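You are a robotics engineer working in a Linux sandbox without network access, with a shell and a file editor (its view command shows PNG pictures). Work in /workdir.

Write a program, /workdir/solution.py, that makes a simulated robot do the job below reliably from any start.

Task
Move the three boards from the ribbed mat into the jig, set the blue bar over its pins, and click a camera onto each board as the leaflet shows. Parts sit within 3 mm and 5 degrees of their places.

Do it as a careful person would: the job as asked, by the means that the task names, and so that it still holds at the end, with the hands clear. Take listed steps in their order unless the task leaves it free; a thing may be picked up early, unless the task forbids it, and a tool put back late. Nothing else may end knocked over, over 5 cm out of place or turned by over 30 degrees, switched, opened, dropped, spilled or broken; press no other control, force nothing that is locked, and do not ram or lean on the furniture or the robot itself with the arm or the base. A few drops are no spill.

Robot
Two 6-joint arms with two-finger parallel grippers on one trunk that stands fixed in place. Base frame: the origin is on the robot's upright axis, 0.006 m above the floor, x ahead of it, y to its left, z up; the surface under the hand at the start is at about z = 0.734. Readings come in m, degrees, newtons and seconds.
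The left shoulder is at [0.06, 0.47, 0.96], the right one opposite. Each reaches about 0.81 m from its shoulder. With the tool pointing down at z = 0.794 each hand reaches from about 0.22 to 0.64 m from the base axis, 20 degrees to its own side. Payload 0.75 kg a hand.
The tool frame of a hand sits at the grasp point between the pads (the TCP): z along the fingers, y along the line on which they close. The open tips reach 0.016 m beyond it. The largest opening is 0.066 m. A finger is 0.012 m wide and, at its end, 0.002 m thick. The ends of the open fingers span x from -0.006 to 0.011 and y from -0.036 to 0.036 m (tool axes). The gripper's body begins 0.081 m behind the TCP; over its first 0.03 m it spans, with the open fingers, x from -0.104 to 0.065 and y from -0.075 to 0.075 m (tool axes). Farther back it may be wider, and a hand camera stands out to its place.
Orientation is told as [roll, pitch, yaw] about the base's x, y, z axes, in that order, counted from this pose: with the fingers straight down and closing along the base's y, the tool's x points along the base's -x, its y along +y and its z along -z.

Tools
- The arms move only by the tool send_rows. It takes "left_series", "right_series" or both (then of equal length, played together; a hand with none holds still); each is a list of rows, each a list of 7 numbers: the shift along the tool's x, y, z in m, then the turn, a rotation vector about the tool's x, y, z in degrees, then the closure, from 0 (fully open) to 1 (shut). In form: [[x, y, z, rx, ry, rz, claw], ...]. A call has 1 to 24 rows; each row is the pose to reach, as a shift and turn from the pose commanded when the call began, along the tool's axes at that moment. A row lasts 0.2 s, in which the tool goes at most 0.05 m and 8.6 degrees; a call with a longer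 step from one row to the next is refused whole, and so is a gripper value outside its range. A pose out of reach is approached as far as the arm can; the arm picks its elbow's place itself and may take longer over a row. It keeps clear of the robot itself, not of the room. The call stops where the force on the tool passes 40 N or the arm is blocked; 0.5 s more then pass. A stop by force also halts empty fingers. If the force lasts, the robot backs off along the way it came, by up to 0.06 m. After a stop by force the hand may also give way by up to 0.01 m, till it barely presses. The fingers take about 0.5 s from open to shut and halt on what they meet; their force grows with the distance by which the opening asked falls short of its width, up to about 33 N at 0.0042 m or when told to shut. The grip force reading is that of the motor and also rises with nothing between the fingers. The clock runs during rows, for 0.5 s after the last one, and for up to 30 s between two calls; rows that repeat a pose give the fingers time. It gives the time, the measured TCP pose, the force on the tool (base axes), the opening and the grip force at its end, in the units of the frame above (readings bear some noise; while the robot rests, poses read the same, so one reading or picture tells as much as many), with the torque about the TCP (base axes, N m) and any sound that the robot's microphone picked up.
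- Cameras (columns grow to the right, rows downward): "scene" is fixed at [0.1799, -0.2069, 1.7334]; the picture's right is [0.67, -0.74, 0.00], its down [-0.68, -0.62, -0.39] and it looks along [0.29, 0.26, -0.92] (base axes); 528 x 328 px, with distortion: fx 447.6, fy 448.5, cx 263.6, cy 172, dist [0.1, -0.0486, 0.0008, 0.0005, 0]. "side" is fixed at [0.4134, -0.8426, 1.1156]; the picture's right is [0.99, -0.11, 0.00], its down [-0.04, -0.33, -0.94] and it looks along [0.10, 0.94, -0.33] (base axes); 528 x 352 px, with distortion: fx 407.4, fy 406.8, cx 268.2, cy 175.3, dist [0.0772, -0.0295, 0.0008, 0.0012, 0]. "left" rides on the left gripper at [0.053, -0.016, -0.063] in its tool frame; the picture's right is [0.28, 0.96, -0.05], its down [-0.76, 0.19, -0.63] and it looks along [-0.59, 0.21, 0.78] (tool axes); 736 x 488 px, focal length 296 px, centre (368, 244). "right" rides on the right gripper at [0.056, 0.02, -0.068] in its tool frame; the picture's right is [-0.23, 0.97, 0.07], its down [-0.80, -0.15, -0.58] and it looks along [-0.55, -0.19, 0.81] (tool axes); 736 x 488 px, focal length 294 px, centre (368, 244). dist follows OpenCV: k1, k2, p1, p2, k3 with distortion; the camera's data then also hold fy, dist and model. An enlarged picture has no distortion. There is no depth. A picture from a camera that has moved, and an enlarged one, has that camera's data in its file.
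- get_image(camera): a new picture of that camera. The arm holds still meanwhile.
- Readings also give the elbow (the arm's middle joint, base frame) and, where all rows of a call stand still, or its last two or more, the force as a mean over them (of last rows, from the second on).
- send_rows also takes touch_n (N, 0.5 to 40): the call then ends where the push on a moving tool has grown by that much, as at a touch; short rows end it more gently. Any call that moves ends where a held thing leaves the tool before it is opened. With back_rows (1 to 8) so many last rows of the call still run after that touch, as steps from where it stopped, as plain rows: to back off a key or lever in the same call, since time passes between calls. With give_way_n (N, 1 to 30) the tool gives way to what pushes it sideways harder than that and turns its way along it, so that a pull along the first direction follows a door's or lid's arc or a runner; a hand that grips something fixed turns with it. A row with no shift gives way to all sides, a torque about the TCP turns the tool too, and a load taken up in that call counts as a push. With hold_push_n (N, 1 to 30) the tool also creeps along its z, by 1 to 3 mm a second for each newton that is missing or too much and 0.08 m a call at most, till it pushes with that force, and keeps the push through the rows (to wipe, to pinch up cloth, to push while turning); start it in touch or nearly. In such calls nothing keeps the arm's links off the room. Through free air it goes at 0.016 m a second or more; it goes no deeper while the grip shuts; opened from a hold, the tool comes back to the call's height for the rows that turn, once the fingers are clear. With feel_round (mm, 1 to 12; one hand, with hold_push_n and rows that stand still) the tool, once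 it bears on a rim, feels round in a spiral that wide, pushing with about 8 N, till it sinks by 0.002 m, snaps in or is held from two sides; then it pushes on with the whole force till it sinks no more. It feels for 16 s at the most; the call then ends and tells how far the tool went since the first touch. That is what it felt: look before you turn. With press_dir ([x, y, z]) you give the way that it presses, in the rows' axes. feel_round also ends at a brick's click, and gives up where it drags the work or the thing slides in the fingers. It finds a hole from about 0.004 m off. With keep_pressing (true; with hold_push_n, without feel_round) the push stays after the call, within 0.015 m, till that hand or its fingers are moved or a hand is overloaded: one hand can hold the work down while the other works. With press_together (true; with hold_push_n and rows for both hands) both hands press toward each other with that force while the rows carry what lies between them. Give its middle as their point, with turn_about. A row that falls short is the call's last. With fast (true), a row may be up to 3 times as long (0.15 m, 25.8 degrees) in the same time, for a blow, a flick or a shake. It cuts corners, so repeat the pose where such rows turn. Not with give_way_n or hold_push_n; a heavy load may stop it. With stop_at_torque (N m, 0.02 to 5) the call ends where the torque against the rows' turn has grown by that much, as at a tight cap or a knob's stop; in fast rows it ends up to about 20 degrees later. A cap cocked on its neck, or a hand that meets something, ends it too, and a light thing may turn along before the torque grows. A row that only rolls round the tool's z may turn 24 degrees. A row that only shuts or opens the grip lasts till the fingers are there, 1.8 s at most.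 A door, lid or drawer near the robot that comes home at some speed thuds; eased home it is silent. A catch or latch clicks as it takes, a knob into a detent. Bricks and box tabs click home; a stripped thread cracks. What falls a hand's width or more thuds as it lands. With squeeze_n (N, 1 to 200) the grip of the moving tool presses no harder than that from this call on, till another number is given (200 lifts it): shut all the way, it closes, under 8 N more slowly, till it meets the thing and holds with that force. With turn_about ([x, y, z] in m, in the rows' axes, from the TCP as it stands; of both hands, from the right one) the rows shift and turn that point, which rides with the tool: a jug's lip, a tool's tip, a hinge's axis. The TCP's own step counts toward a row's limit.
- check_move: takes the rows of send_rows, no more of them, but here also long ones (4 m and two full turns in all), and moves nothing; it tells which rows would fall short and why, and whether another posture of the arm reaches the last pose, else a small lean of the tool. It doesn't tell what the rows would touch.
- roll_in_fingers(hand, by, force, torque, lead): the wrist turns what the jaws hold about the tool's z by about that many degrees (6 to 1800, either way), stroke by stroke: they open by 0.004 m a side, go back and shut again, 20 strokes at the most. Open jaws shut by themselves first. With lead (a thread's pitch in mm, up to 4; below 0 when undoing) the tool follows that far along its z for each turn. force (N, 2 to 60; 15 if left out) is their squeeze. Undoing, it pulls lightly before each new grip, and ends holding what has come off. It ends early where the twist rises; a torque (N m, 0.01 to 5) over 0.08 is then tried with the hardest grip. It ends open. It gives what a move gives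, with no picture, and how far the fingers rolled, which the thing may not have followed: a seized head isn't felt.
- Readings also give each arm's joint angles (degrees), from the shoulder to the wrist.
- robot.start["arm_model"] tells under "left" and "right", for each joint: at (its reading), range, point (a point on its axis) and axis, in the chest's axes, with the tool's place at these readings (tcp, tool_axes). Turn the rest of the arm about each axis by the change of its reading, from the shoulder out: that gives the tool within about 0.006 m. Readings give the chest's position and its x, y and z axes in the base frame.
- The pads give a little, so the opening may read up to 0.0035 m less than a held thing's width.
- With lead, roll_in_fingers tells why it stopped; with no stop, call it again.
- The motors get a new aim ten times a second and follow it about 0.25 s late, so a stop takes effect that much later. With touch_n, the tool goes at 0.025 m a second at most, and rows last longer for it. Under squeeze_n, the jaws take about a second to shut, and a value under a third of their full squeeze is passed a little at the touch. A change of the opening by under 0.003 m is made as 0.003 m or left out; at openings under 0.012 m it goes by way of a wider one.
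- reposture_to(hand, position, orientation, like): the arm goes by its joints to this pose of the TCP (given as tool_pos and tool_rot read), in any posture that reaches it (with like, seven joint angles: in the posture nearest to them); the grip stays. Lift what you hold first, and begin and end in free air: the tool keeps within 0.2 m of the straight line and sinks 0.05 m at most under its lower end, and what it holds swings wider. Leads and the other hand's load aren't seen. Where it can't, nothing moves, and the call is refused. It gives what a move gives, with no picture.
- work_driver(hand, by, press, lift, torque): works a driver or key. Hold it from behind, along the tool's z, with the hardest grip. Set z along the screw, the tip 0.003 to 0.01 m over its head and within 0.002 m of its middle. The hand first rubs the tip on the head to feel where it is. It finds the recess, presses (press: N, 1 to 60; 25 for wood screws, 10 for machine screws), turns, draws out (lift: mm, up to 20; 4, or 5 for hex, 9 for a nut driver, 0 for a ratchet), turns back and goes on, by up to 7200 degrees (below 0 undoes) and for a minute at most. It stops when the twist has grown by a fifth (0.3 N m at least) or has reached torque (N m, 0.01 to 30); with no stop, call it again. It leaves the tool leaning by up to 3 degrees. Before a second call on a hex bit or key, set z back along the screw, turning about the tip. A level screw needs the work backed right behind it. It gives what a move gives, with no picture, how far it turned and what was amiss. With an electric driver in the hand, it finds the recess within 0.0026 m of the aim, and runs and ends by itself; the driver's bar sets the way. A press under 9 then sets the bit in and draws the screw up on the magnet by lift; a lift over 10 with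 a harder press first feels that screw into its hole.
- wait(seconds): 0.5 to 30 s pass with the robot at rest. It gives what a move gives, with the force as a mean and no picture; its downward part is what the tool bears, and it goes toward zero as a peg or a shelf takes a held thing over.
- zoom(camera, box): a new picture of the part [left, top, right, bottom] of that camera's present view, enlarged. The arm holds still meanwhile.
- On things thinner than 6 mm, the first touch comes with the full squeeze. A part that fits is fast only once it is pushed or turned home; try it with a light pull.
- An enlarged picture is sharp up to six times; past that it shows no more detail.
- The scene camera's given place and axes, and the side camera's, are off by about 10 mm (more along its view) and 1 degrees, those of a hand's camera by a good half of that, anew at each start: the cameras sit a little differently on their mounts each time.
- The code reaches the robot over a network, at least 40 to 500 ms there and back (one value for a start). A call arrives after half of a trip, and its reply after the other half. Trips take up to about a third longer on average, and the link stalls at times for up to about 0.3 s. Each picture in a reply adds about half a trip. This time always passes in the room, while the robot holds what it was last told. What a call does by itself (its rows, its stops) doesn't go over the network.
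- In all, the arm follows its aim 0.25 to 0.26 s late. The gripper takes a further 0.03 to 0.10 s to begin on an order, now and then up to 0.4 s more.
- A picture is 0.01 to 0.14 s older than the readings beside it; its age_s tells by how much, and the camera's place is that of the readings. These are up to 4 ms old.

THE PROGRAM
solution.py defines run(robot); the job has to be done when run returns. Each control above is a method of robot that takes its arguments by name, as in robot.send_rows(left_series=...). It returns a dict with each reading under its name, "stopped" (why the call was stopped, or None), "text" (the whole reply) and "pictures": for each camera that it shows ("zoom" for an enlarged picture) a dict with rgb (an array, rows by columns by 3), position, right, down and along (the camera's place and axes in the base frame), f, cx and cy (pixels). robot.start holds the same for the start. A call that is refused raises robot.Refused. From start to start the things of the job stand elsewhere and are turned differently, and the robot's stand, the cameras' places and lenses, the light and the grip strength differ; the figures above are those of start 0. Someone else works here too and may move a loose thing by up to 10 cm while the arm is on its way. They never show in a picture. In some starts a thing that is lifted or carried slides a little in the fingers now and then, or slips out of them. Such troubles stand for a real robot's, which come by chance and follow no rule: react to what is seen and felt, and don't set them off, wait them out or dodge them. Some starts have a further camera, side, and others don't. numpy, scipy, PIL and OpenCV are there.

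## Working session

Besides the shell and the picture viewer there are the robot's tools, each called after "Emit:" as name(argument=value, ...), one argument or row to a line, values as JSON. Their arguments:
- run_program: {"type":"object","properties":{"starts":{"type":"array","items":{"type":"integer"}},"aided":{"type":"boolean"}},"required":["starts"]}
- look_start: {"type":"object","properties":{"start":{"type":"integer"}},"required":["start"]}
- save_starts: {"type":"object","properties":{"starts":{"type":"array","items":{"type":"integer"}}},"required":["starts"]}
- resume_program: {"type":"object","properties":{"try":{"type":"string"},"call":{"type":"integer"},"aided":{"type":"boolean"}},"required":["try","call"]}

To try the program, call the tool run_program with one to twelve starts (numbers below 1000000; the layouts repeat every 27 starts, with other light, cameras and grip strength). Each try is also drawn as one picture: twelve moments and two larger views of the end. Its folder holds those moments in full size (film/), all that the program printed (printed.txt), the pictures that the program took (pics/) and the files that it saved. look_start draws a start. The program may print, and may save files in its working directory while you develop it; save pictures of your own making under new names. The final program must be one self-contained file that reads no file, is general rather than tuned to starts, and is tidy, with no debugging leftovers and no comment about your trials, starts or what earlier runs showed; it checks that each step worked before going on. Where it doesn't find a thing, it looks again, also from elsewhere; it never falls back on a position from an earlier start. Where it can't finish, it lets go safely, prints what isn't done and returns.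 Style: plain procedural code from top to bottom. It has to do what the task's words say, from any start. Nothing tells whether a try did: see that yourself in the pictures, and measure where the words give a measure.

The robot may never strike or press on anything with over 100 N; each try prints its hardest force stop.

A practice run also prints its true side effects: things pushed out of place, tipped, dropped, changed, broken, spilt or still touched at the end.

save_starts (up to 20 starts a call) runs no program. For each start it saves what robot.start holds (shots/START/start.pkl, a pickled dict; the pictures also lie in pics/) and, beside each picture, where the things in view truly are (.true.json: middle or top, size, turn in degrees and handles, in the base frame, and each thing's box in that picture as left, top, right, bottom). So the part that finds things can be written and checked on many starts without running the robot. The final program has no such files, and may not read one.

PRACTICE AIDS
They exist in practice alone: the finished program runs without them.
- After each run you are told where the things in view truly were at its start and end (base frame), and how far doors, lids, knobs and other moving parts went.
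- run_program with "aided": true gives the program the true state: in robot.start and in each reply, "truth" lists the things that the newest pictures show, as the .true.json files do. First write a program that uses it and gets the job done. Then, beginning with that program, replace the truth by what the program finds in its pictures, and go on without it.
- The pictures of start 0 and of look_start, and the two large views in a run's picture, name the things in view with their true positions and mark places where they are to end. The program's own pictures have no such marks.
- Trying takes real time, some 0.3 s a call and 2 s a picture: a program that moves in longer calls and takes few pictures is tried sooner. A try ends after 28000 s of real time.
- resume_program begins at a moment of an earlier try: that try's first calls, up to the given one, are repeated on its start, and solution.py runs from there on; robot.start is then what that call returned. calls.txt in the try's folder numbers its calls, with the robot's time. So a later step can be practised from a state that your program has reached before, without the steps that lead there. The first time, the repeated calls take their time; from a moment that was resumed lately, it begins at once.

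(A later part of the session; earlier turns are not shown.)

Emit:
run_program(
  starts=[1000,1001,1002,1003,1004,1005,1006,1007,1008,1009,1010,1011],
)

```text
start 1000: the program ran to its end; ended at 997 s after 495 calls; force stops 0; side effects: none; picture: runs/118_start1000/film.png
truly, at the start (base frame, m): terminal board middle [0.411, 0.338, 0.768], turned -77.0 degrees; terminal board middle [0.417, 0.236, 0.768], turned 95.0 degrees; terminal board middle [0.432, 0.141, 0.768], turned -83.0 degrees; hold-down bar middle [0.378, -0.149, 0.757], turned -116.0 degrees; scanner camera module middle [0.562, -0.287, 0.766], turned 123.0 degrees; scanner camera module middle [0.595, -0.331, 0.766], turned -43.0 degrees; scanner camera module middle [0.611, -0.255, 0.766], turned -57.0 degrees; scanner camera module middle [0.636, -0.3, 0.766], turned -58.0 degrees; second receipt printer middle [0.322, 0.228, 0.773], turned to -12.9 degrees (shut 0.0, open 40.0); third receipt printer middle [0.526, 0.151, 0.781], turned to 0.0 degrees (shut 0.0, open 40.0); ribbed foam mat middle [0.46, 0.254, 0.756], turned -79.0 degrees; module rest middle [0.6, -0.292, 0.756], turned -57.0 degrees
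truly, at the end (base frame, m): terminal board middle [0.557, -0.053, 0.772], turned -85.0 degrees; terminal board middle [0.565, -0.144, 0.772], turned -85.0 degrees; terminal board middle [0.548, 0.039, 0.772], turned -85.0 degrees; hold-down bar middle [0.51, -0.057, 0.782], turned -85.0 degrees; scanner camera module middle [0.589, 0.035, 0.776], turned -86.0 degrees; scanner camera module middle [0.597, -0.057, 0.776], turned -84.0 degrees; scanner camera module middle [0.611, -0.255, 0.766], turned -57.0 degrees; scanner camera module middle [0.606, -0.148, 0.776], turned -85.0 degrees; ribbed foam mat middle [0.461, 0.254, 0.756], turned -79.0 degrees; module rest middle [0.6, -0.292, 0.756], turned -57.0 degrees
truly, parts that move: second receipt printer turns from 0 (shut) to 40 (open) degrees: -12.9 at the start, -85 to 3.8 on the way, -0 at the end; third receipt printer turns from 0 (shut) to 40 (open) degrees: 0 at the start, -85 to 0 on the way, -0 at the end; first receipt printer turns from 0 (shut) to 40 (open) degrees: -0 at the start, -85 to 2.7 on the way, -0 at the end
Trying again, as the right arm was stopped: stopped in row 19 (right hand): the held thing left the tool; the commanded pose is now the measured one
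Trying again, as the right arm was stopped: stopped in row 12 (right hand): the held thing left the tool; the commanded pose is now the measured one
Done.

start 1001: the program ran to its end; ended at 959 s after 460 calls; force stops 0; side effects: none; picture: runs/118_start1001/film.png
truly, at the start (base frame, m): terminal board middle [0.563, 0.262, 0.758], turned -89.0 degrees; terminal board middle [0.557, 0.159, 0.758], turned 68.0 degrees; terminal board middle [0.534, 0.057, 0.758], turned 75.0 degrees; hold-down bar middle [0.368, 0.008, 0.747], turned 93.0 degrees; scanner camera module middle [0.372, -0.349, 0.756], turned 103.0 degrees; scanner camera module middle [0.376, -0.397, 0.756], turned 76.0 degrees; scanner camera module middle [0.424, -0.35, 0.756], turned -87.0 degrees; scanner camera module middle [0.425, -0.398, 0.756], turned -89.0 degrees; third receipt printer middle [0.441, 0.083, 0.763], turned to -12.8 degrees (shut 0.0, open 40.0); second receipt printer middle [0.468, 0.196, 0.763], turned to -12.9 degrees (shut 0.0, open 40.0); ribbed foam mat middle [0.575, 0.158, 0.745], turned -107.0 degrees; module rest middle [0.399, -0.373, 0.746], turned -88.0 degrees; first receipt printer middle [0.658, 0.263, 0.77], turned to 0.0 degrees (shut 0.0, open 40.0)
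truly, at the end (base frame, m): terminal board middle [0.529, -0.057, 0.762], turned -97.0 degrees; terminal board middle [0.516, -0.149, 0.762], turned -98.0 degrees; terminal board middle [0.505, -0.24, 0.762], turned -97.0 degrees; hold-down bar middle [0.469, -0.144, 0.772], turned 83.0 degrees; scanner camera module middle [0.567, -0.07, 0.766], turned -97.0 degrees; scanner camera module middle [0.555, -0.162, 0.766], turned -98.0 degrees; scanner camera module middle [0.544, -0.253, 0.766], turned -97.0 degrees; scanner camera module middle [0.425, -0.398, 0.756], turned -89.0 degrees; module rest middle [0.399, -0.373, 0.746], turned -88.0 degrees; third receipt printer middle [0.598, -0.255, 0.774], turned to -0.0 degrees (shut 0.0, open 40.0)
truly, parts that move: third receipt printer turns from 0 (shut) to 40 (open) degrees: -12.8 at the start, -85 to 2.2 on the way, -0 at the end; second receipt printer turns from 0 (shut) to 40 (open) degrees: -12.9 at the start, -85 to 5.6 on the way, -0 at the end; first receipt printer turns from 0 (shut) to 40 (open) degrees: 0 at the start, -85 to 6.5 on the way, -0 at the end
Done.

start 1002: the program ran to its end; ended at 1150 s after 560 calls; force stops 0; side effects: none; picture: runs/118_start1002/film.png
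truly, at the start (base frame, m): terminal board middle [0.49, 0.364, 0.757], turned -77.0 degrees; terminal board middle [0.506, 0.283, 0.757], turned 112.0 degrees; terminal board middle [0.564, 0.166, 0.757], turned 97.0 degrees; hold-down bar middle [0.355, -0.035, 0.746], turned 102.0 degrees; scanner camera module middle [0.481, -0.273, 0.755], turned -106.0 degrees; scanner camera module middle [0.466, -0.319, 0.755], turned -111.0 degrees; scanner camera module middle [0.533, -0.287, 0.755], turned -105.0 degrees; scanner camera module middle [0.514, -0.333, 0.755], turned 66.0 degrees; third receipt printer middle [0.469, 0.154, 0.762], turned to -12.9 degrees (shut 0.0, open 40.0); second receipt printer middle [0.417, 0.247, 0.762], turned to -12.9 degrees (shut 0.0, open 40.0); module rest middle [0.499, -0.302, 0.745], turned -108.0 degrees
truly, at the end (base frame, m): terminal board middle [0.562, 0.058, 0.761], turned -91.0 degrees; terminal board middle [0.561, -0.035, 0.761], turned -91.0 degrees; terminal board middle [0.559, -0.127, 0.761], turned -91.0 degrees; hold-down bar middle [0.513, -0.034, 0.771], turned 89.0 degrees; scanner camera module middle [0.6, -0.043, 0.765], turned -90.0 degrees; scanner camera module middle [0.602, 0.05, 0.765], turned -91.0 degrees; scanner camera module middle [0.599, -0.135, 0.765], turned -91.0 degrees; scanner camera module middle [0.514, -0.333, 0.755], turned 66.0 degrees; module rest middle [0.499, -0.302, 0.745], turned -108.0 degrees; ribbed foam mat middle [0.551, 0.278, 0.745], turned -74.0 degrees
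truly, parts that move: third receipt printer turns from 0 (shut) to 40 (open) degrees: -12.9 at the start, -85 to 2.9 on the way, -0 at the end; second receipt printer turns from 0 (shut) to 40 (open) degrees: -12.9 at the start, -85 to 1.5 on the way, -0 at the end; first receipt printer turns from 0 (shut) to 40 (open) degrees: -0 at the start, -85 to 0.1 on the way, -0 at the end
Trying again, as the right arm was stopped: stopped in row 10 (right hand): the held thing left the tool; the commanded pose is now the measured one
Trying again, as the camera is not seen on its seat
Done.

start 1003: the program ran to its end; ended at 1760 s after 863 calls; force stops 0; side effects: none; picture: runs/118_start1003/film.png
truly, at the start (base frame, m): terminal board middle [0.461, 0.449, 0.763], turned 119.0 degrees; terminal board middle [0.493, 0.359, 0.763], turned 114.0 degrees; terminal board middle [0.524, 0.255, 0.763], turned -44.0 degrees; hold-down bar middle [0.333, 0.098, 0.752], turned -89.0 degrees; scanner camera module middle [0.543, -0.205, 0.761], turned 42.0 degrees; scanner camera module middle [0.529, -0.25, 0.761], turned -111.0 degrees; scanner camera module middle [0.596, -0.218, 0.761], turned -117.0 degrees; scanner camera module middle [0.578, -0.262, 0.761], turned 63.0 degrees; second receipt printer middle [0.405, 0.322, 0.768], turned to -12.9 degrees (shut 0.0, open 40.0); first receipt printer middle [0.376, 0.404, 0.768], turned to -12.9 degrees (shut 0.0, open 40.0); third receipt printer middle [0.589, 0.323, 0.775], turned to 0.0 degrees (shut 0.0, open 40.0); ribbed foam mat middle [0.525, 0.365, 0.75], turned -78.0 degrees; module rest middle [0.562, -0.233, 0.751], turned -108.0 degrees
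truly, at the end (base frame, m): terminal board middle [0.556, -0.076, 0.767], turned -84.0 degrees; terminal board middle [0.546, 0.016, 0.767], turned -84.0 degrees; terminal board middle [0.536, 0.106, 0.767], turned -84.0 degrees; hold-down bar middle [0.498, 0.01, 0.777], turned -84.0 degrees; scanner camera module middle [0.597, -0.079, 0.771], turned -84.0 degrees; scanner camera module middle [0.576, 0.103, 0.771], turned -84.0 degrees; scanner camera module middle [0.586, 0.012, 0.771], turned -85.0 degrees; scanner camera module middle [0.578, -0.262, 0.761], turned 63.0 degrees; ribbed foam mat middle [0.525, 0.366, 0.75], turned -78.0 degrees; module rest middle [0.562, -0.233, 0.751], turned -108.0 degrees
truly, parts that move: second receipt printer turns from 0 (shut) to 40 (open) degrees: -12.9 at the start, -85 to 0.8 on the way, -0 at the end; first receipt printer turns from 0 (shut) to 40 (open) degrees: -12.9 at the start, -85 to 12.5 on the way, -0 at the end; third receipt printer turns from 0 (shut) to 40 (open) degrees: 0 at the start, -85 to 0 on the way, -0 at the end
Trying again, as the left arm was stopped: stopped in row 14 (left hand): the held thing left the tool; the commanded pose is now the measured one
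Trying again, as the board was not seen where it was expected
Trying again, as the right arm was stopped: stopped in row 10 (right hand): the held thing left the tool; the commanded pose is now the measured one
Trying again, as the hand did not get to its goal
Trying again, as the right arm was stopped: stopped in row 10 (right hand): the held thing left the tool; the commanded pose is now the measured one
Trying again, as the right arm was stopped: stopped in row 10 (right hand): the held thing left the tool; the commanded pose is now the measured one
Trying again, as the jig was not seen where it was expected
Trying again, as the jig was not seen where it was expected
Trying again, as the left arm was stopped: stopped in row 16 (left hand): the arm was blocked; the commanded pose is now the measured one
Trying again, as the left arm was stopped: stopped in row 16 (left hand): the arm was blocked; the commanded pose is now the measured one
Trying again, as the left arm was stopped: stopped in row 7 (left hand): the held thing left the tool; the commanded pose is now the measured one
Trying again, as the left arm was stopped: stopped in row 15 (left hand): the arm was blocked; the commanded pose is now the measured one
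Trying again, as the left arm was stopped: stopped in row 8 (left hand): the held thing left the tool; the commanded pose is now the measured one
Trying again, as the left arm was stopped: stopped in row 14 (left hand): the arm was blocked; the commanded pose is now the measured one
Trying again, as the left arm was stopped: stopped in row 8 (left hand): the held thing left the tool; the commanded pose is now the measured one
Done.

start 1004: the program ran to its end; ended at 960 s after 463 calls; force stops 0; side effects: none; picture: runs/118_start1004/film.png
truly, at the start (base frame, m): terminal board middle [0.403, 0.427, 0.755], turned 129.0 degrees; terminal board middle [0.457, 0.343, 0.755], turned 120.0 degrees; terminal board middle [0.516, 0.266, 0.755], turned 123.0 degrees; hold-down bar middle [0.399, -0.064, 0.744], turned -86.0 degrees; scanner camera module middle [0.483, -0.265, 0.753], turned -54.0 degrees; scanner camera module middle [0.512, -0.303, 0.753], turned 140.0 degrees; scanner camera module middle [0.516, -0.231, 0.753], turned 145.0 degrees; scanner camera module middle [0.551, -0.267, 0.753], turned 124.0 degrees; third receipt printer middle [0.436, 0.215, 0.764], turned to -6.1 degrees (shut 0.0, open 40.0); second receipt printer middle [0.373, 0.295, 0.76], turned to -12.9 degrees (shut 0.0, open 40.0); module rest middle [0.516, -0.268, 0.743], turned -47.0 degrees; first receipt printer middle [0.328, 0.367, 0.76], turned to -12.9 degrees (shut 0.0, open 40.0); ribbed foam mat middle [0.481, 0.38, 0.742], turned -49.0 degrees; camera leaflet middle [0.787, 0.002, 0.868], turned -88.0 degrees
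truly, at the end (base frame, m): terminal board middle [0.518, 0.117, 0.759], turned -85.0 degrees; terminal board middle [0.526, 0.026, 0.759], turned -85.0 degrees; terminal board middle [0.534, -0.066, 0.759], turned -86.0 degrees; hold-down bar middle [0.478, 0.021, 0.769], turned -85.0 degrees; scanner camera module middle [0.574, -0.071, 0.763], turned -86.0 degrees; scanner camera module middle [0.558, 0.113, 0.763], turned -84.0 degrees; scanner camera module middle [0.566, 0.022, 0.763], turned -85.0 degrees; scanner camera module middle [0.551, -0.267, 0.753], turned 124.0 degrees; ribbed foam mat middle [0.482, 0.38, 0.742], turned -49.0 degrees; module rest middle [0.516, -0.268, 0.743], turned -47.0 degrees
truly, parts that move: third receipt printer turns from 0 (shut) to 40 (open) degrees: -6.1 at the start, -85 to 2 on the way, -0 at the end; second receipt printer turns from 0 (shut) to 40 (open) degrees: -12.9 at the start, -85 to -0 on the way, -0 at the end; first receipt printer turns from 0 (shut) to 40 (open) degrees: -12.9 at the start, -85 to -0 on the way, -0 at the end
Done.

start 1005: the program ran to its end; ended at 1170 s after 548 calls; force stops 0; side effects: none; picture: runs/118_start1005/film.png
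truly, at the start (base frame, m): terminal board middle [0.508, 0.247, 0.761], turned 86.0 degrees; terminal board middle [0.494, 0.163, 0.761], turned -91.0 degrees; terminal board middle [0.475, 0.069, 0.761], turned 80.0 degrees; hold-down bar middle [0.433, -0.313, 0.749], turned 140.0 degrees; scanner camera module middle [0.597, -0.426, 0.758], turned -111.0 degrees; scanner camera module middle [0.578, -0.473, 0.758], turned -110.0 degrees; scanner camera module middle [0.639, -0.44, 0.758], turned 77.0 degrees; scanner camera module middle [0.623, -0.488, 0.758], turned 40.0 degrees; third receipt printer middle [0.381, 0.088, 0.765], turned to -12.9 degrees (shut 0.0, open 40.0); first receipt printer middle [0.412, 0.254, 0.765], turned to -12.9 degrees (shut 0.0, open 40.0); ribbed foam mat middle [0.527, 0.141, 0.748], turned -99.0 degrees; second receipt printer middle [0.588, 0.162, 0.772], turned to 1.9 degrees (shut 0.0, open 40.0); module rest middle [0.61, -0.456, 0.748], turned -107.0 degrees
truly, at the end (base frame, m): terminal board middle [0.595, -0.219, 0.765], turned -81.0 degrees; terminal board middle [0.608, -0.311, 0.765], turned -81.0 degrees; terminal board middle [0.581, -0.129, 0.765], turned -82.0 degrees; hold-down bar middle [0.548, -0.226, 0.774], turned -81.0 degrees; scanner camera module middle [0.635, -0.22, 0.769], turned -82.0 degrees; scanner camera module middle [0.621, -0.13, 0.769], turned -81.0 degrees; scanner camera module middle [0.639, -0.44, 0.758], turned 77.0 degrees; scanner camera module middle [0.649, -0.312, 0.769], turned -81.0 degrees; module rest middle [0.61, -0.456, 0.748], turned -107.0 degrees
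truly, parts that move: third receipt printer turns from 0 (shut) to 40 (open) degrees: -12.9 at the start, -85 to 0.2 on the way, -0 at the end; first receipt printer turns from 0 (shut) to 40 (open) degrees: -12.9 at the start, -85 to 7.9 on the way, -0 at the end; second receipt printer turns from 0 (shut) to 40 (open) degrees: 1.9 at the start, -85 to 6.4 on the way, -0 at the end
Trying again, as the right arm was stopped: stopped in row 11 (right hand): the held thing left the tool; the commanded pose is now the measured one
Trying again, as the board was not seen where it was expected
Trying again, as the left arm was stopped: stopped in row 12 (left hand): the held thing left the tool; the commanded pose is now the measured one
Trying again, as the left arm was stopped: stopped in row 12 (left hand): the held thing left the tool; the commanded pose is now the measured one
Done.

start 1006: the program ran to its end; ended at 941 s after 434 calls; force stops 0; side effects: none; picture: runs/118_start1006/film.png
truly, at the start (base frame, m): terminal board middle [0.425, 0.294, 0.756], turned 75.0 degrees; terminal board middle [0.429, 0.2, 0.756], turned 91.0 degrees; terminal board middle [0.425, 0.1, 0.756], turned 95.0 degrees; hold-down bar middle [0.389, -0.327, 0.745], turned -84.0 degrees; scanner camera module middle [0.518, -0.379, 0.754], turned -87.0 degrees; scanner camera module middle [0.522, -0.427, 0.754], turned -111.0 degrees; scanner camera module middle [0.567, -0.376, 0.754], turned 91.0 degrees; scanner camera module middle [0.571, -0.424, 0.754], turned 85.0 degrees; third receipt printer middle [0.33, 0.092, 0.761], turned to -12.9 degrees (shut 0.0, open 40.0); second receipt printer middle [0.333, 0.2, 0.761], turned to -12.9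 degrees (shut 0.0, open 40.0); ribbed foam mat middle [0.46, 0.187, 0.744], turned -99.0 degrees; first receipt printer middle [0.333, 0.32, 0.761], turned to -12.9 degrees (shut 0.0, open 40.0); module rest middle [0.545, -0.4, 0.744], turned -89.0 degrees
truly, at the end (base frame, m): terminal board middle [0.523, -0.235, 0.76], turned -94.0 degrees; terminal board middle [0.53, -0.143, 0.76], turned -93.0 degrees; terminal board middle [0.536, -0.052, 0.76], turned -94.0 degrees; hold-down bar middle [0.482, -0.139, 0.77], turned -94.0 degrees; scanner camera module middle [0.569, -0.153, 0.764], turned -93.0 degrees; scanner camera module middle [0.575, -0.062, 0.764], turned -94.0 degrees; scanner camera module middle [0.562, -0.245, 0.764], turned -95.0 degrees; scanner camera module middle [0.571, -0.424, 0.754], turned 85.0 degrees; module rest middle [0.545, -0.401, 0.744], turned -89.0 degrees; ribbed foam mat middle [0.461, 0.187, 0.744], turned -99.0 degrees
truly, parts that move: third receipt printer turns from 0 (shut) to 40 (open) degrees: -12.9 at the start, -85 to 0.4 on the way, -0 at the end; second receipt printer turns from 0 (shut) to 40 (open) degrees: -12.9 at the start, -85 to 0 on the way, -0 at the end; first receipt printer turns from 0 (shut) to 40 (open) degrees: -12.9 at the start, -85 to 0.3 on the way, -0 at the end
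Done.

start 1007: the program ran to its end; ended at 940 s after 420 calls; force stops 0; side effects: none; picture: runs/118_start1007/film.png
truly, at the start (base frame, m): terminal board middle [0.383, 0.241, 0.757], turned 82.0 degrees; terminal board middle [0.39, 0.158, 0.757], turned 90.0 degrees; terminal board middle [0.372, 0.079, 0.757], turned -91.0 degrees; hold-down bar middle [0.372, -0.268, 0.745], turned -55.0 degrees; scanner camera module middle [0.558, -0.425, 0.754], turned -81.0 degrees; scanner camera module middle [0.566, -0.476, 0.754], turned -66.0 degrees; scanner camera module middle [0.607, -0.419, 0.754], turned -80.0 degrees; scanner camera module middle [0.617, -0.465, 0.754], turned -97.0 degrees; third receipt printer middle [0.466, 0.076, 0.769], turned to 0.0 degrees (shut 0.0, open 40.0); second receipt printer middle [0.294, 0.159, 0.761], turned to -12.9 degrees (shut 0.0, open 40.0); ribbed foam mat middle [0.411, 0.152, 0.744], turned -97.0 degrees; first receipt printer middle [0.288, 0.255, 0.761], turned to -12.9 degrees (shut 0.0, open 40.0); module rest middle [0.585, -0.445, 0.744], turned -81.0 degrees
truly, at the end (base frame, m): terminal board middle [0.547, -0.178, 0.761], turned -86.0 degrees; terminal board middle [0.552, -0.27, 0.761], turned -86.0 degrees; terminal board middle [0.541, -0.086, 0.761], turned -86.0 degrees; hold-down bar middle [0.5, -0.18, 0.77], turned -86.0 degrees; scanner camera module middle [0.558, -0.425, 0.754], turned -81.0 degrees; scanner camera module middle [0.581, -0.09, 0.765], turned -85.0 degrees; scanner camera module middle [0.593, -0.275, 0.765], turned -86.0 degrees; scanner camera module middle [0.587, -0.183, 0.765], turned -86.0 degrees; module rest middle [0.585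, -0.445, 0.744], turned -81.0 degrees; ribbed foam mat middle [0.411, 0.151, 0.744], turned -97.0 degrees
truly, parts that move: third receipt printer turns from 0 (shut) to 40 (open) degrees: 0 at the start, -85 to 1.2 on the way, -0 at the end; second receipt printer turns from 0 (shut) to 40 (open) degrees: -12.9 at the start, -85 to 2.8 on the way, -0 at the end; first receipt printer turns from 0 (shut) to 40 (open) degrees: -12.9 at the start, -85 to 4 on the way, -0 at the end
Done.

start 1008: the program ran to its end; ended at 1049 s after 434 calls; force stops 0; side effects: none; picture: runs/118_start1008/film.png
truly, at the start (base frame, m): terminal board middle [0.566, 0.341, 0.76], turned 71.0 degrees; terminal board middle [0.558, 0.234, 0.76], turned 69.0 degrees; terminal board middle [0.519, 0.149, 0.76], turned 83.0 degrees; hold-down bar middle [0.358, -0.275, 0.749], turned -11.0 degrees; scanner camera module middle [0.388, -0.391, 0.758], turned -44.0 degrees; scanner camera module middle [0.415, -0.424, 0.758], turned 140.0 degrees; scanner camera module middle [0.425, -0.355, 0.758], turned -45.0 degrees; scanner camera module middle [0.457, -0.387, 0.758], turned 131.0 degrees; third receipt printer middle [0.424, 0.162, 0.765], turned to -12.9 degrees (shut 0.0, open 40.0); module rest middle [0.422, -0.389, 0.748], turned -46.0 degrees; second receipt printer middle [0.469, 0.27, 0.765], turned to -12.8 degrees (shut 0.0, open 40.0); carton of sim holders middle [0.703, -0.515, 0.878], turned -87.0 degrees; ribbed foam mat middle [0.585, 0.22, 0.748], turned -100.0 degrees; carton of aerial films middle [0.702, -0.511, 0.823], turned -82.0 degrees; first receipt printer middle [0.476, 0.372, 0.765], turned to -12.8 degrees (shut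 0.0, open 40.0); camera leaflet middle [0.78, -0.18, 0.873], turned -99.0 degrees
truly, at the end (base frame, m): terminal board middle [0.52, -0.132, 0.764], turned -102.0 degrees; terminal board middle [0.502, -0.223, 0.764], turned -102.0 degrees; terminal board middle [0.538, -0.042, 0.764], turned -102.0 degrees; hold-down bar middle [0.473, -0.122, 0.774], turned 79.0 degrees; scanner camera module middle [0.388, -0.391, 0.758], turned -44.0 degrees; scanner camera module middle [0.576, -0.057, 0.768], turned -101.0 degrees; scanner camera module middle [0.54, -0.238, 0.768], turned -102.0 degrees; scanner camera module middle [0.558, -0.148, 0.768], turned -102.0 degrees; module rest middle [0.422, -0.389, 0.748], turned -46.0 degrees; carton of sim holders middle [0.703, -0.515, 0.878], turned -87.0 degrees; carton of aerial films middle [0.702, -0.511, 0.823], turned -82.0 degrees; second receipt printer middle [0.595, -0.24, 0.776], turned to -0.0 degrees (shut 0.0, open 40.0); carton of coin cells middle [0.701, -0.507, 0.768], turned -77.0 degrees
truly, parts that move: third receipt printer turns from 0 (shut) to 40 (open) degrees: -12.9 at the start, -85 to 1.3 on the way, -0 at the end; second receipt printer turns from 0 (shut) to 40 (open) degrees: -12.8 at the start, -85 to 0.9 on the way, -0 at the end; first receipt printer turns from 0 (shut) to 40 (open) degrees: -12.8 at the start, -85 to 0.1 on the way, -0 at the end
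Done.

start 1009: the program ran to its end; ended at 963 s after 442 calls; force stops 0; side effects: none; picture: runs/118_start1009/film.png
truly, at the start (base frame, m): terminal board middle [0.471, 0.2, 0.758], turned 89.0 degrees; terminal board middle [0.457, 0.1, 0.758], turned 87.0 degrees; terminal board middle [0.474, -0.005, 0.758], turned 106.0 degrees; hold-down bar middle [0.243, -0.226, 0.747], turned -107.0 degrees; scanner camera module middle [0.499, -0.463, 0.755], turned -61.0 degrees; scanner camera module middle [0.519, -0.505, 0.755], turned -63.0 degrees; scanner camera module middle [0.546, -0.438, 0.755], turned 112.0 degrees; scanner camera module middle [0.562, -0.485, 0.755], turned 118.0 degrees; third receipt printer middle [0.382, -0.03, 0.762], turned to -12.9 degrees (shut 0.0, open 40.0); second receipt printer middle [0.361, 0.106, 0.762], turned to -12.9 degrees (shut 0.0, open 40.0); first receipt printer middle [0.375, 0.203, 0.762], turned to -12.9 degrees (shut 0.0, open 40.0); ribbed foam mat middle [0.501, 0.104, 0.745], turned -86.0 degrees; module rest middle [0.532, -0.472, 0.746], turned -65.0 degrees; camera leaflet middle [0.779, -0.262, 0.871], turned -98.0 degrees
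truly, at the end (base frame, m): terminal board middle [0.507, -0.319, 0.762], turned -102.0 degrees; terminal board middle [0.525, -0.229, 0.762], turned -101.0 degrees; terminal board middle [0.543, -0.139, 0.762], turned -101.0 degrees; hold-down bar middle [0.478, -0.22, 0.772], turned -101.0 degrees; scanner camera module middle [0.544, -0.334, 0.766], turned -101.0 degrees; scanner camera module middle [0.562, -0.244, 0.766], turned -101.0 degrees; scanner camera module middle [0.58, -0.154, 0.766], turned -101.0 degrees; scanner camera module middle [0.562, -0.485, 0.755], turned 118.0 degrees; module rest middle [0.532, -0.472, 0.746], turned -65.0 degrees; first receipt printer middle [0.6, -0.336, 0.774], turned to -0.0 degrees (shut 0.0, open 40.0)
truly, parts that move: third receipt printer turns from 0 (shut) to 40 (open) degrees: -12.9 at the start, -85 to 0.1 on the way, -0 at the end; second receipt printer turns from 0 (shut) to 40 (open) degrees: -12.9 at the start, -85 to 0.3 on the way, -0 at the end; first receipt printer turns from 0 (shut) to 40 (open) degrees: -12.9 at the start, -85 to 0.5 on the way, -0 at the end
Done.

start 1010: the program ran to its end; ended at 1020 s after 463 calls; force stops 0; side effects: none; picture: runs/118_start1010/film.png
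truly, at the start (base frame, m): terminal board middle [0.495, 0.341, 0.766], turned 73.0 degrees; terminal board middle [0.471, 0.247, 0.766], turned 100.0 degrees; terminal board middle [0.466, 0.154, 0.766], turned -87.0 degrees; hold-down bar middle [0.342, -0.108, 0.755], turned 53.0 degrees; scanner camera module middle [0.429, -0.277, 0.764], turned -118.0 degrees; scanner camera module middle [0.422, -0.324, 0.764], turned -114.0 degrees; scanner camera module middle [0.483, -0.285, 0.764], turned -98.0 degrees; scanner camera module middle [0.476, -0.334, 0.764], turned -108.0 degrees; module rest middle [0.453, -0.305, 0.754], turned -95.0 degrees; second receipt printer middle [0.376, 0.232, 0.77], turned to -12.9 degrees (shut 0.0, open 40.0); third receipt printer middle [0.561, 0.158, 0.778], turned to -0.0 degrees (shut 0.0, open 40.0); ribbed foam mat middle [0.503, 0.242, 0.753], turned -99.0 degrees; first receipt printer middle [0.403, 0.37, 0.77], turned to -12.9 degrees (shut 0.0, open 40.0); camera leaflet middle [0.785, -0.089, 0.879], turned -97.0 degrees
truly, at the end (base frame, m): terminal board middle [0.533, 0.033, 0.77], turned -94.0 degrees; terminal board middle [0.526, -0.06, 0.77], turned -94.0 degrees; terminal board middle [0.521, -0.151, 0.77], turned -94.0 degrees; hold-down bar middle [0.479, -0.055, 0.78], turned -94.0 degrees; scanner camera module middle [0.573, 0.023, 0.774], turned -95.0 degrees; scanner camera module middle [0.566, -0.07, 0.774], turned -94.0 degrees; scanner camera module middle [0.56, -0.161, 0.774], turned -94.0 degrees; scanner camera module middle [0.476, -0.334, 0.764], turned -108.0 degrees; module rest middle [0.453, -0.305, 0.754], turned -95.0 degrees; ribbed foam mat middle [0.503, 0.242,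 0.753], turned -99.0 degrees
truly, parts that move: second receipt printer turns from 0 (shut) to 40 (open) degrees: -12.9 at the start, -85 to 1.6 on the way, -0 at the end; third receipt printer turns from 0 (shut) to 40 (open) degrees: -0 at the start, -85 to 2.1 on the way, -0 at the end; first receipt printer turns from 0 (shut) to 40 (open) degrees: -12.9 at the start, -85 to -0 on the way, -0 at the end
Trying again, as the bar was not seen where it was expected
Done.

start 1011: the program ran to its end; ended at 1207 s after 570 calls; force stops 0; side effects: none; picture: runs/118_start1011/film.png
truly, at the start (base frame, m): terminal board middle [0.528, 0.283, 0.763], turned 75.0 degrees; terminal board middle [0.546, 0.175, 0.763], turned 81.0 degrees; terminal board middle [0.539, 0.096, 0.763], turned 82.0 degrees; hold-down bar middle [0.348, 0.104, 0.752], turned 75.0 degrees; scanner camera module middle [0.522, -0.377, 0.761], turned -121.0 degrees; scanner camera module middle [0.496, -0.42, 0.761], turned -110.0 degrees; scanner camera module middle [0.57, -0.408, 0.761], turned -134.0 degrees; scanner camera module middle [0.543, -0.446, 0.761], turned -118.0 degrees; third receipt printer middle [0.444, 0.11, 0.768], turned to -12.9 degrees (shut 0.0, open 40.0); second receipt printer middle [0.452, 0.191, 0.768], turned to -12.9 degrees (shut 0.0, open 40.0); first receipt printer middle [0.435, 0.309, 0.768], turned to -12.9 degrees (shut 0.0, open 40.0); ribbed foam mat middle [0.568, 0.179, 0.751], turned -84.0 degrees; module rest middle [0.534, -0.412, 0.751], turned -124.0 degrees
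truly, at the end (base frame, m): terminal board middle [0.519, -0.062, 0.767], turned -97.0 degrees; terminal board middle [0.506, -0.153, 0.767], turned -98.0 degrees; terminal board middle [0.494, -0.244, 0.767], turned -98.0 degrees; hold-down bar middle [0.458, -0.146, 0.777], turned 82.0 degrees; scanner camera module middle [0.532, -0.257, 0.772], turned -98.0 degrees; scanner camera module middle [0.544, -0.166, 0.772], turned -98.0 degrees; scanner camera module middle [0.57, -0.408, 0.761], turned -134.0 degrees; scanner camera module middle [0.558, -0.074, 0.772], turned -97.0 degrees; module rest middle [0.534, -0.412, 0.751], turned -124.0 degrees; third receipt printer middle [0.587, -0.259, 0.78], turned to -0.0 degrees (shut 0.0, open 40.0); carton of sim holders middle [0.728, -0.54, 0.881], turned -109.0 degrees; carton of aerial films middle [0.728, -0.536, 0.826], turned -104.0 degrees
truly, parts that move: third receipt printer turns from 0 (shut) to 40 (open) degrees: -12.9 at the start, -85 to 0.5 on the way, -0 at the end; second receipt printer turns from 0 (shut) to 40 (open) degrees: -12.9 at the start, -85 to -0 on the way, -0 at the end; first receipt printer turns from 0 (shut) to 40 (open) degrees: -12.9 at the start, -85 to 0.4 on the way, -0 at the end
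Trying again, as the camera did not snap in
Done.
```

View /workdir/runs/118_start1003/film.png

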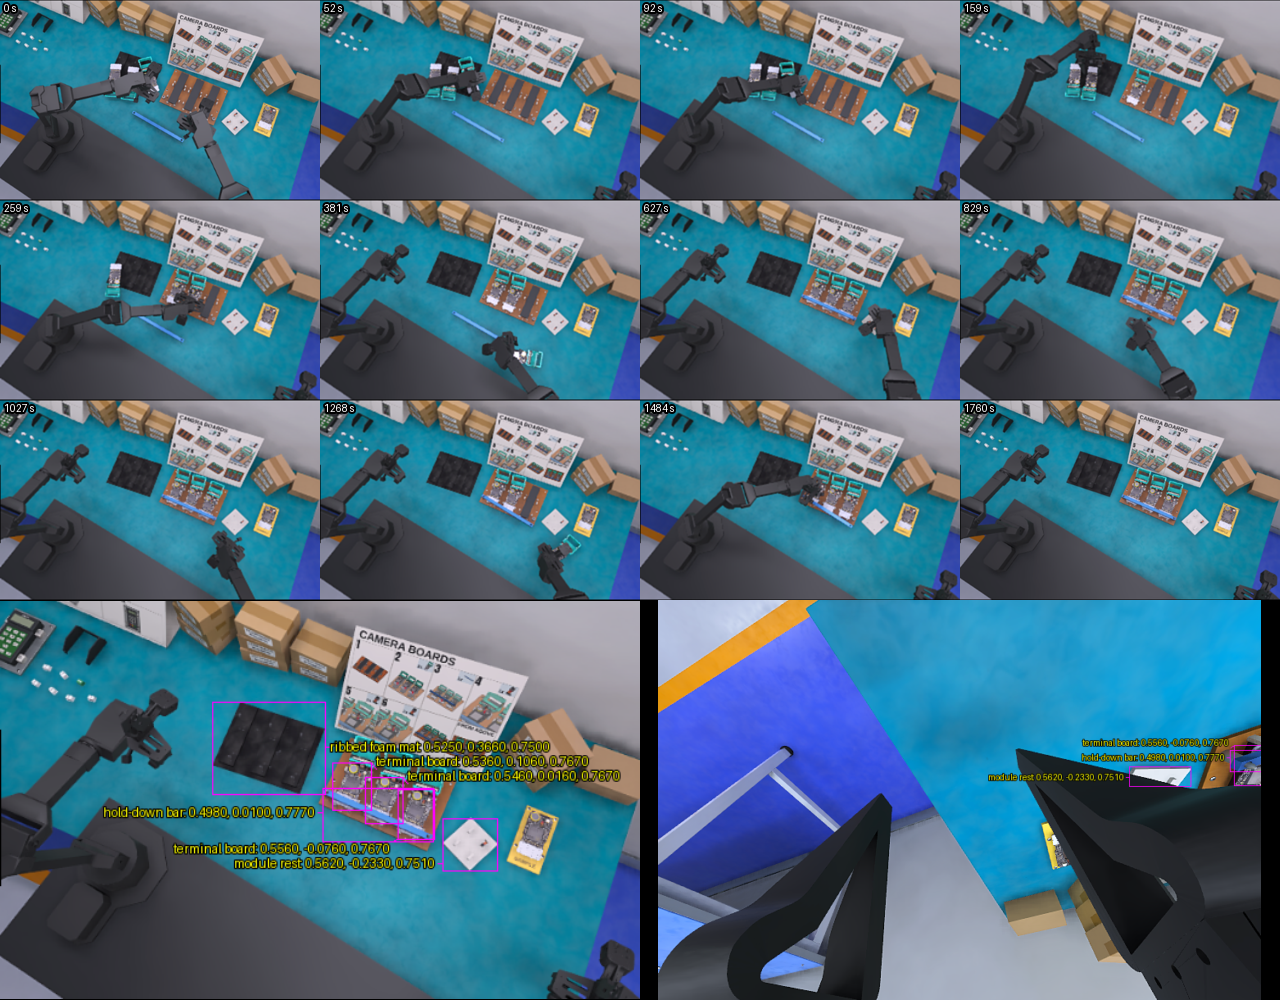

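```bash
cd /workdir; cp job.py job_118.py; cp mot.py mot_118.py; cp vis.py vis_118.py; cp solution.py solution_118.py; ls runs/118_start1003; head -5 runs/118_start1003/calls.txt | cut -c1-300; grep -n -iE "blocked|left the tool" runs/118_start1003/calls.txt | cut -c1-300
```

```text
calls.txt
film
film.png
pics
printed.txt
solution.py
1 0.8 s reposture_to
2 4.4 s send_rows
3 5.2 s reposture_to
4 9.5 s send_rows
5 9.6 s get_image
```

```bash
cd /workdir && awk '$2>960 && $2<1300' runs/118_start1003/calls.txt | tr '\n' ';' | sed 's/ s / /g; s/send_rows/r/g; s/zoom/z/g' | cut -c1-3000; echo; ls runs/118_start1003/pics | sed -n '1,5p;$p'; cat pic.py; cat mont.py
```

```text
444 962.9 r;445 963.0 z;446 965.9 r;447 966.0 z;448 968.1 r;449 968.2 z;450 970.7 r;451 970.8 z;452 972.2 r;453 975.4 r;454 977.0 r;455 977.1 z;456 978.6 r;457 978.7 z;458 983.6 r;459 989.1 r;460 994.5 r;461 994.6 z;462 994.9 z;463 998.8 r;464 1001.1 r;465 1003.5 r;466 1004.9 r;467 1007.7 r;468 1010.5 r;469 1011.3 reposture_to;470 1016.7 r;471 1019.3 r;472 1019.5 z;473 1020.0 z;474 1020.2 z;475 1027.2 r;476 1030.0 r;477 1030.1 z;478 1032.8 r;479 1032.9 z;480 1035.0 r;481 1035.1 z;482 1038.6 r;483 1038.7 z;484 1040.2 r;485 1042.4 r;486 1042.5 z;487 1045.2 r;488 1046.6 r;489 1046.7 z;490 1048.2 r;491 1048.2 z;492 1049.7 z;493 1050.1 z;494 1054.3 r;495 1054.4 z;496 1054.8 z;497 1057.7 r;498 1057.8 z;499 1058.2 z;500 1061.4 r;501 1063.2 r;502 1063.3 z;503 1063.7 z;504 1066.3 r;505 1068.3 r;506 1072.1 r;507 1073.1 r;508 1074.7 r;509 1077.3 r;510 1079.1 r;511 1079.2 z;512 1079.4 z;513 1083.2 r;514 1088.6 r;515 1091.8 r;516 1091.9 z;517 1094.4 r;518 1094.5 z;519 1096.9 r;520 1097.0 z;521 1099.5 r;522 1099.7 z;523 1101.0 r;524 1104.2 r;525 1109.6 r;526 1110.6 r;527 1116.0 r;528 1116.8 r;529 1116.8 z;530 1118.4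 r;531 1118.5 z;532 1119.0 z;533 1119.4 z;534 1124.3 r;535 1124.4 z;536 1124.8 z;537 1128.0 r;538 1128.0 z;539 1128.5 z;540 1131.0 r;541 1132.6 r;542 1135.4 r;543 1137.8 r;544 1139.3 r;545 1142.0 r;546 1144.9 r;547 1145.8 reposture_to;548 1151.3 r;549 1151.4 z;550 1151.8 z;551 1152.5 z;552 1153.5 z;553 1166.7 r;554 1166.8 z;555 1169.5 r;556 1169.7 z;557 1172.0 r;558 1172.1 z;559 1175.2 r;560 1175.3 z;561 1176.7 r;562 1179.6 r;563 1179.7 z;564 1181.2 r;565 1181.4 z;566 1186.9 r;567 1189.9 r;568 1191.9 r;569 1193.5 r;570 1196.1 r;571 1198.9 r;572 1199.7 reposture_to;573 1203.3 r;574 1203.4 z;575 1204.4 z;576 1208.8 r;577 1208.9 z;578 1211.8 r;579 1211.9 z;580 1214.3 r;581 1214.4 z;582 1216.9 r;583 1217.0 z;584 1218.3 r;585 1221.5 r;586 1221.6 z;587 1223.2 r;588 1223.3 z;589 1230.3 r;590 1231.8 r;591 1234.6 r;592 1234.7 z;593 1236.8 z;594 1243.5 r;595 1244.3 reposture_to;596 1252.4 r;597 1257.8 r;598 1261.0 r;599 1263.6 r;600 1265.8 r;601 1268.0 r;602 1270.2 r;603 1272.0 r;604 1273.8 r;605 1275.1 r;606 1277.5 r;607 1281.4 r;608 1283.0 r;609 1283.1 z;610 1286.7 r;611 1286.8 z;612 1289.1 r;613 1289.2 z;614 1291.9 r;615 1292.0 z;616 1293.3 r;617 1296.7 r;618 1296.8 z;619 1298.3 r;620 1298.4 z;

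000_left.json
000_left.png
000_right.json
000_right.png
000_scene.json
924_zoom.png
import sys,glob
def pic(run,call):
    calls=[l.split() for l in open(f'runs/{run}/calls.txt')]
    pics=sorted(glob.glob(f'runs/{run}/pics/*_zoom.png'),key=lambda f:int(f.split('/')[-1].split('_')[0]))
    ids=[int(c[0]) for c in calls if c[3]=='zoom']
    return pics[ids.index(call)-len(ids)]
if __name__=='__main__': print(*(pic(sys.argv[1],int(c)) for c in sys.argv[2:]))
import sys
from PIL import Image, ImageDraw
def mont(out, files, cols=2, scale=1.0, label=True):
    ims=[Image.open(f).convert('RGB') for f in files]
    if scale!=1: ims=[i.resize((int(i.width*scale),int(i.height*scale)),Image.LANCZOS) for i in ims]
    w=max(i.width for i in ims); h=max(i.height for i in ims)
    rows=(len(ims)+cols-1)//cols
    W=Image.new('RGB',(w*cols,h*rows))
    d=ImageDraw.Draw(W)
    for j,i in enumerate(ims):
        W.paste(i,((j%cols)*w,(j//cols)*h))
        if label: d.text(((j%cols)*w+3,(j//cols)*h+3),files[j].split('/')[-1],fill=(255,255,0))
    W.save(out)
if __name__=='__main__':
    mont(sys.argv[1], sys.argv[4:], int(sys.argv[2]), float(sys.argv[3]))
```

```bash
cd /workdir && python mont.py v/a.png 5 0.42 $(python pic.py 118_start1003 492 495 498 502 511 512 516 520 522 529 531 532 535 538 539 549 551 554 560 563 565 574 575 583 588)
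```

```text
(no output)
```

View /workdir/v/a.png

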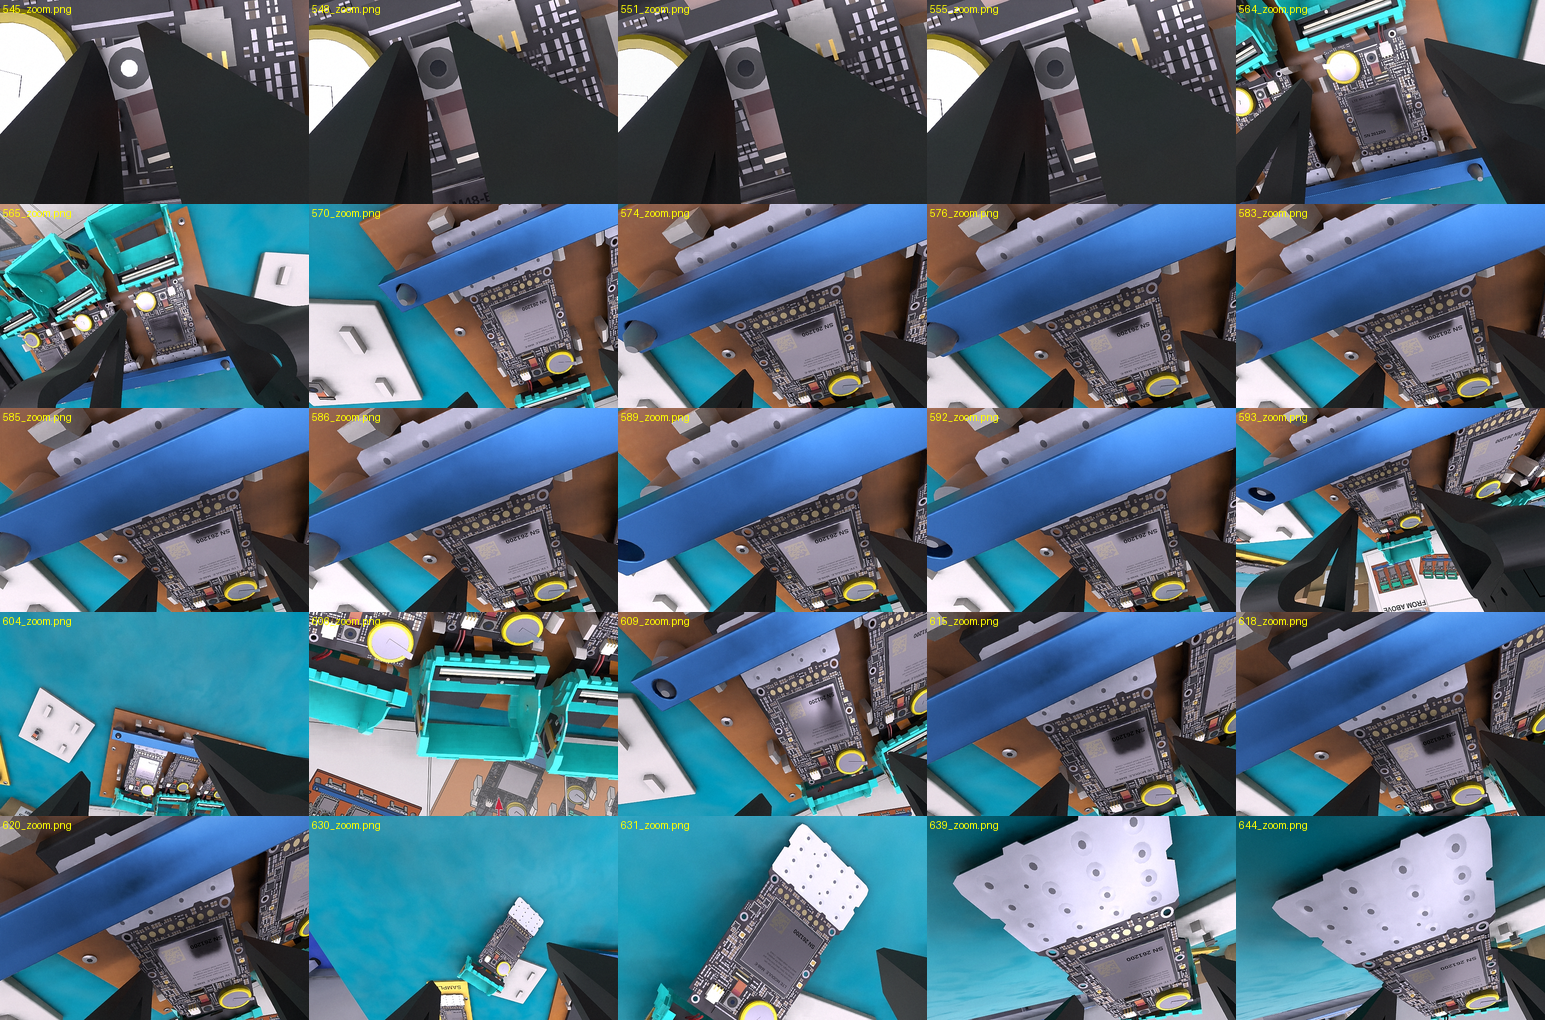

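```bash
cd /workdir && python mont.py v/a.png 2 1 $(python pic.py 118_start1003 502 503 511 512)
```

```text
(no output)
```

View /workdir/v/a.png

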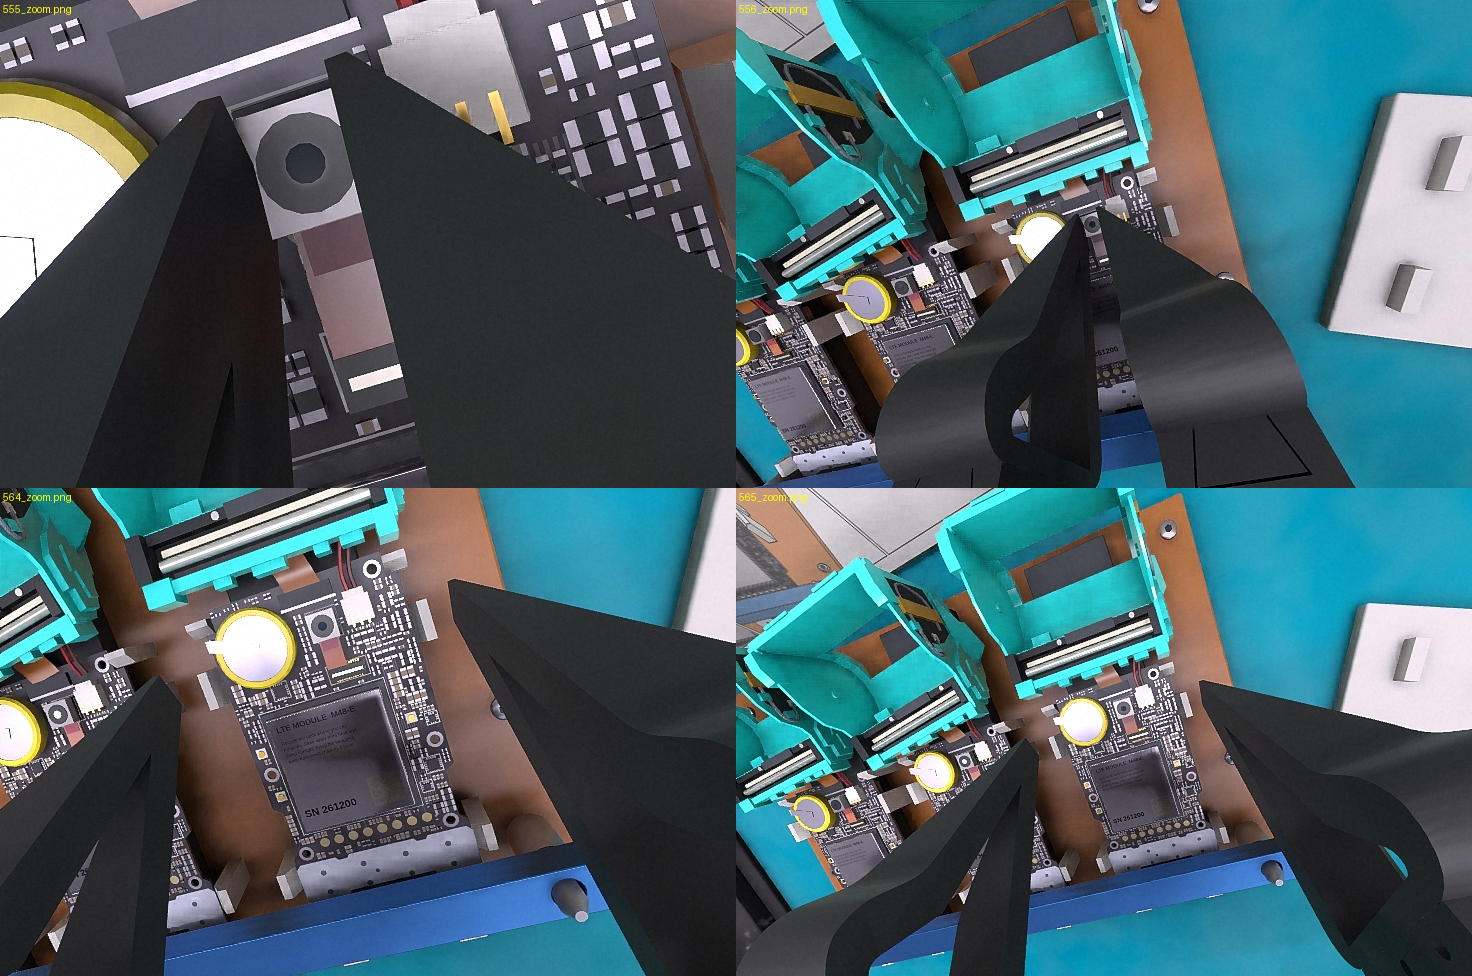

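```bash
cd /workdir && cat runs/118_start1003/pics/564_zoom.json | head -c 700; echo; grep -n "^def " vis.py; sed -n '/^def make_view/,/^def pixels/p;/^def home_in/,/^def tumbled/p' vis.py
```

```text
{"position": [0.592, -0.0898, 0.9092], "right": [-0.2261, -0.9599, -0.1655], "down": [-0.9617, 0.1931, 0.1941], "along": [-0.1544, 0.203, -0.9669], "f": 467.7, "cx": 326.8, "cy": 202.0, "age_s": 0.03}
18:def pose(position=(0, 0, 0), turn=(0, 0, 0)):
26:def from_axes(axes, position):
30:def raised(place, height):
34:def turn_of(place):
38:def yaw_of(place):
42:def apply(place, points):
46:def distance(one, other):
50:def corners_of(box):
64:def line(start, end, tint, step, foot=None):
72:def path(corners, tint, step):
76:def patch(x0, x1, y0, y1, z, tint, step, foot=None, sides=(0, 1, 2, 3)):
81:def disc(x, y, z, radius, tint, count, foot=None):
87:def white_frame(x0, x1, y0, y1, step):
93:def moved(shape, place):
98:def chamfered(face, crest, back):
102:def outline(corners, eye, tint, step):
109:def bar_face(half):
114:def fingers_shape(width):
162:def make_view(picture):
169:def pixels(view, local):
174:def sample(image, at):
179:def count_shown(view, place, edges):
183:def silhouette(shape, eye):
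191:def in_linear_light(strips):
197:def match_edges(view, shape, place, reach):
224:def fit(sights, guess, reaches, leeway=(15, 15, 15, 3, 3, 10), place=None, least=0):
254:def best_of(results):
258:def top_view(view, frame, half, grain):
268:def scan(view, shape, guess, reach, twist, grain, count=1):
305:def yellow(rgb):
310:def tumbled_boards(view, bench):
330:def shape_from(eye, edges, kind):
341:def jog(view, kind, place, share):
360:def home_in(view, kind, guesses, reach, twist):
def make_view(picture):
    return {"pose": from_axes([picture["right"], picture["down"], picture["along"]], picture["position"]),
            "f": picture["f"], "centre": np.array([picture["cx"], picture["cy"]]) - 0.5,
            "rgb": cv2.GaussianBlur(picture["rgb"].astype(np.float32), (0, 0), 0.7),
            "open": np.ones(picture["rgb"].shape[:2], np.uint8)}


def pixels(view, local):
def home_in(view, kind, guesses, reach, twist):
    """Scans and fits ever finer shapes round one guess after another; gives the best pose and its share of edges."""
    along, across = np.ones(2) * reach
    stages = [stage for stage in kind["stages"][:-1] if along > 2.5 * stage[1]] + kind["stages"][-1:]
    leeway = (along, across, min(along / 3, 10), kind["sway"], 2, twist)
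    results, merits = [], []
    for guess in guesses:
        place, near = guess, (reach, twist)
        for stage, (edges, grain) in enumerate(stages):
            shape = shape_from(apply(inv(place), view["pose"][:3, 3]), edges, kind)
            place = scan(view, shape, place, *near, grain)[0]
            prior = prior if stage else place
            least = count_shown(view, guesses[0], shape) if along <= 5 else 0
            place, share = fit([(view, shape)], prior, grain * NARROWING, leeway, place, least)
            near = (2 * grain, 2)
        results.append(jog(view, kind, place, share))
        strays = [norm((inv(start) @ results[-1][0])[:3, 3] / (along, across, along)) for start in (guess, guesses[0])]
        merits.append(results[-1][1] - 0.02 * strays[0] - 0.02 * min(strays[1], 3))
        if max(merits) > 0.83 - 0.05 * min(len(results), 3):
            break
    return results[np.argmax(merits)]
```

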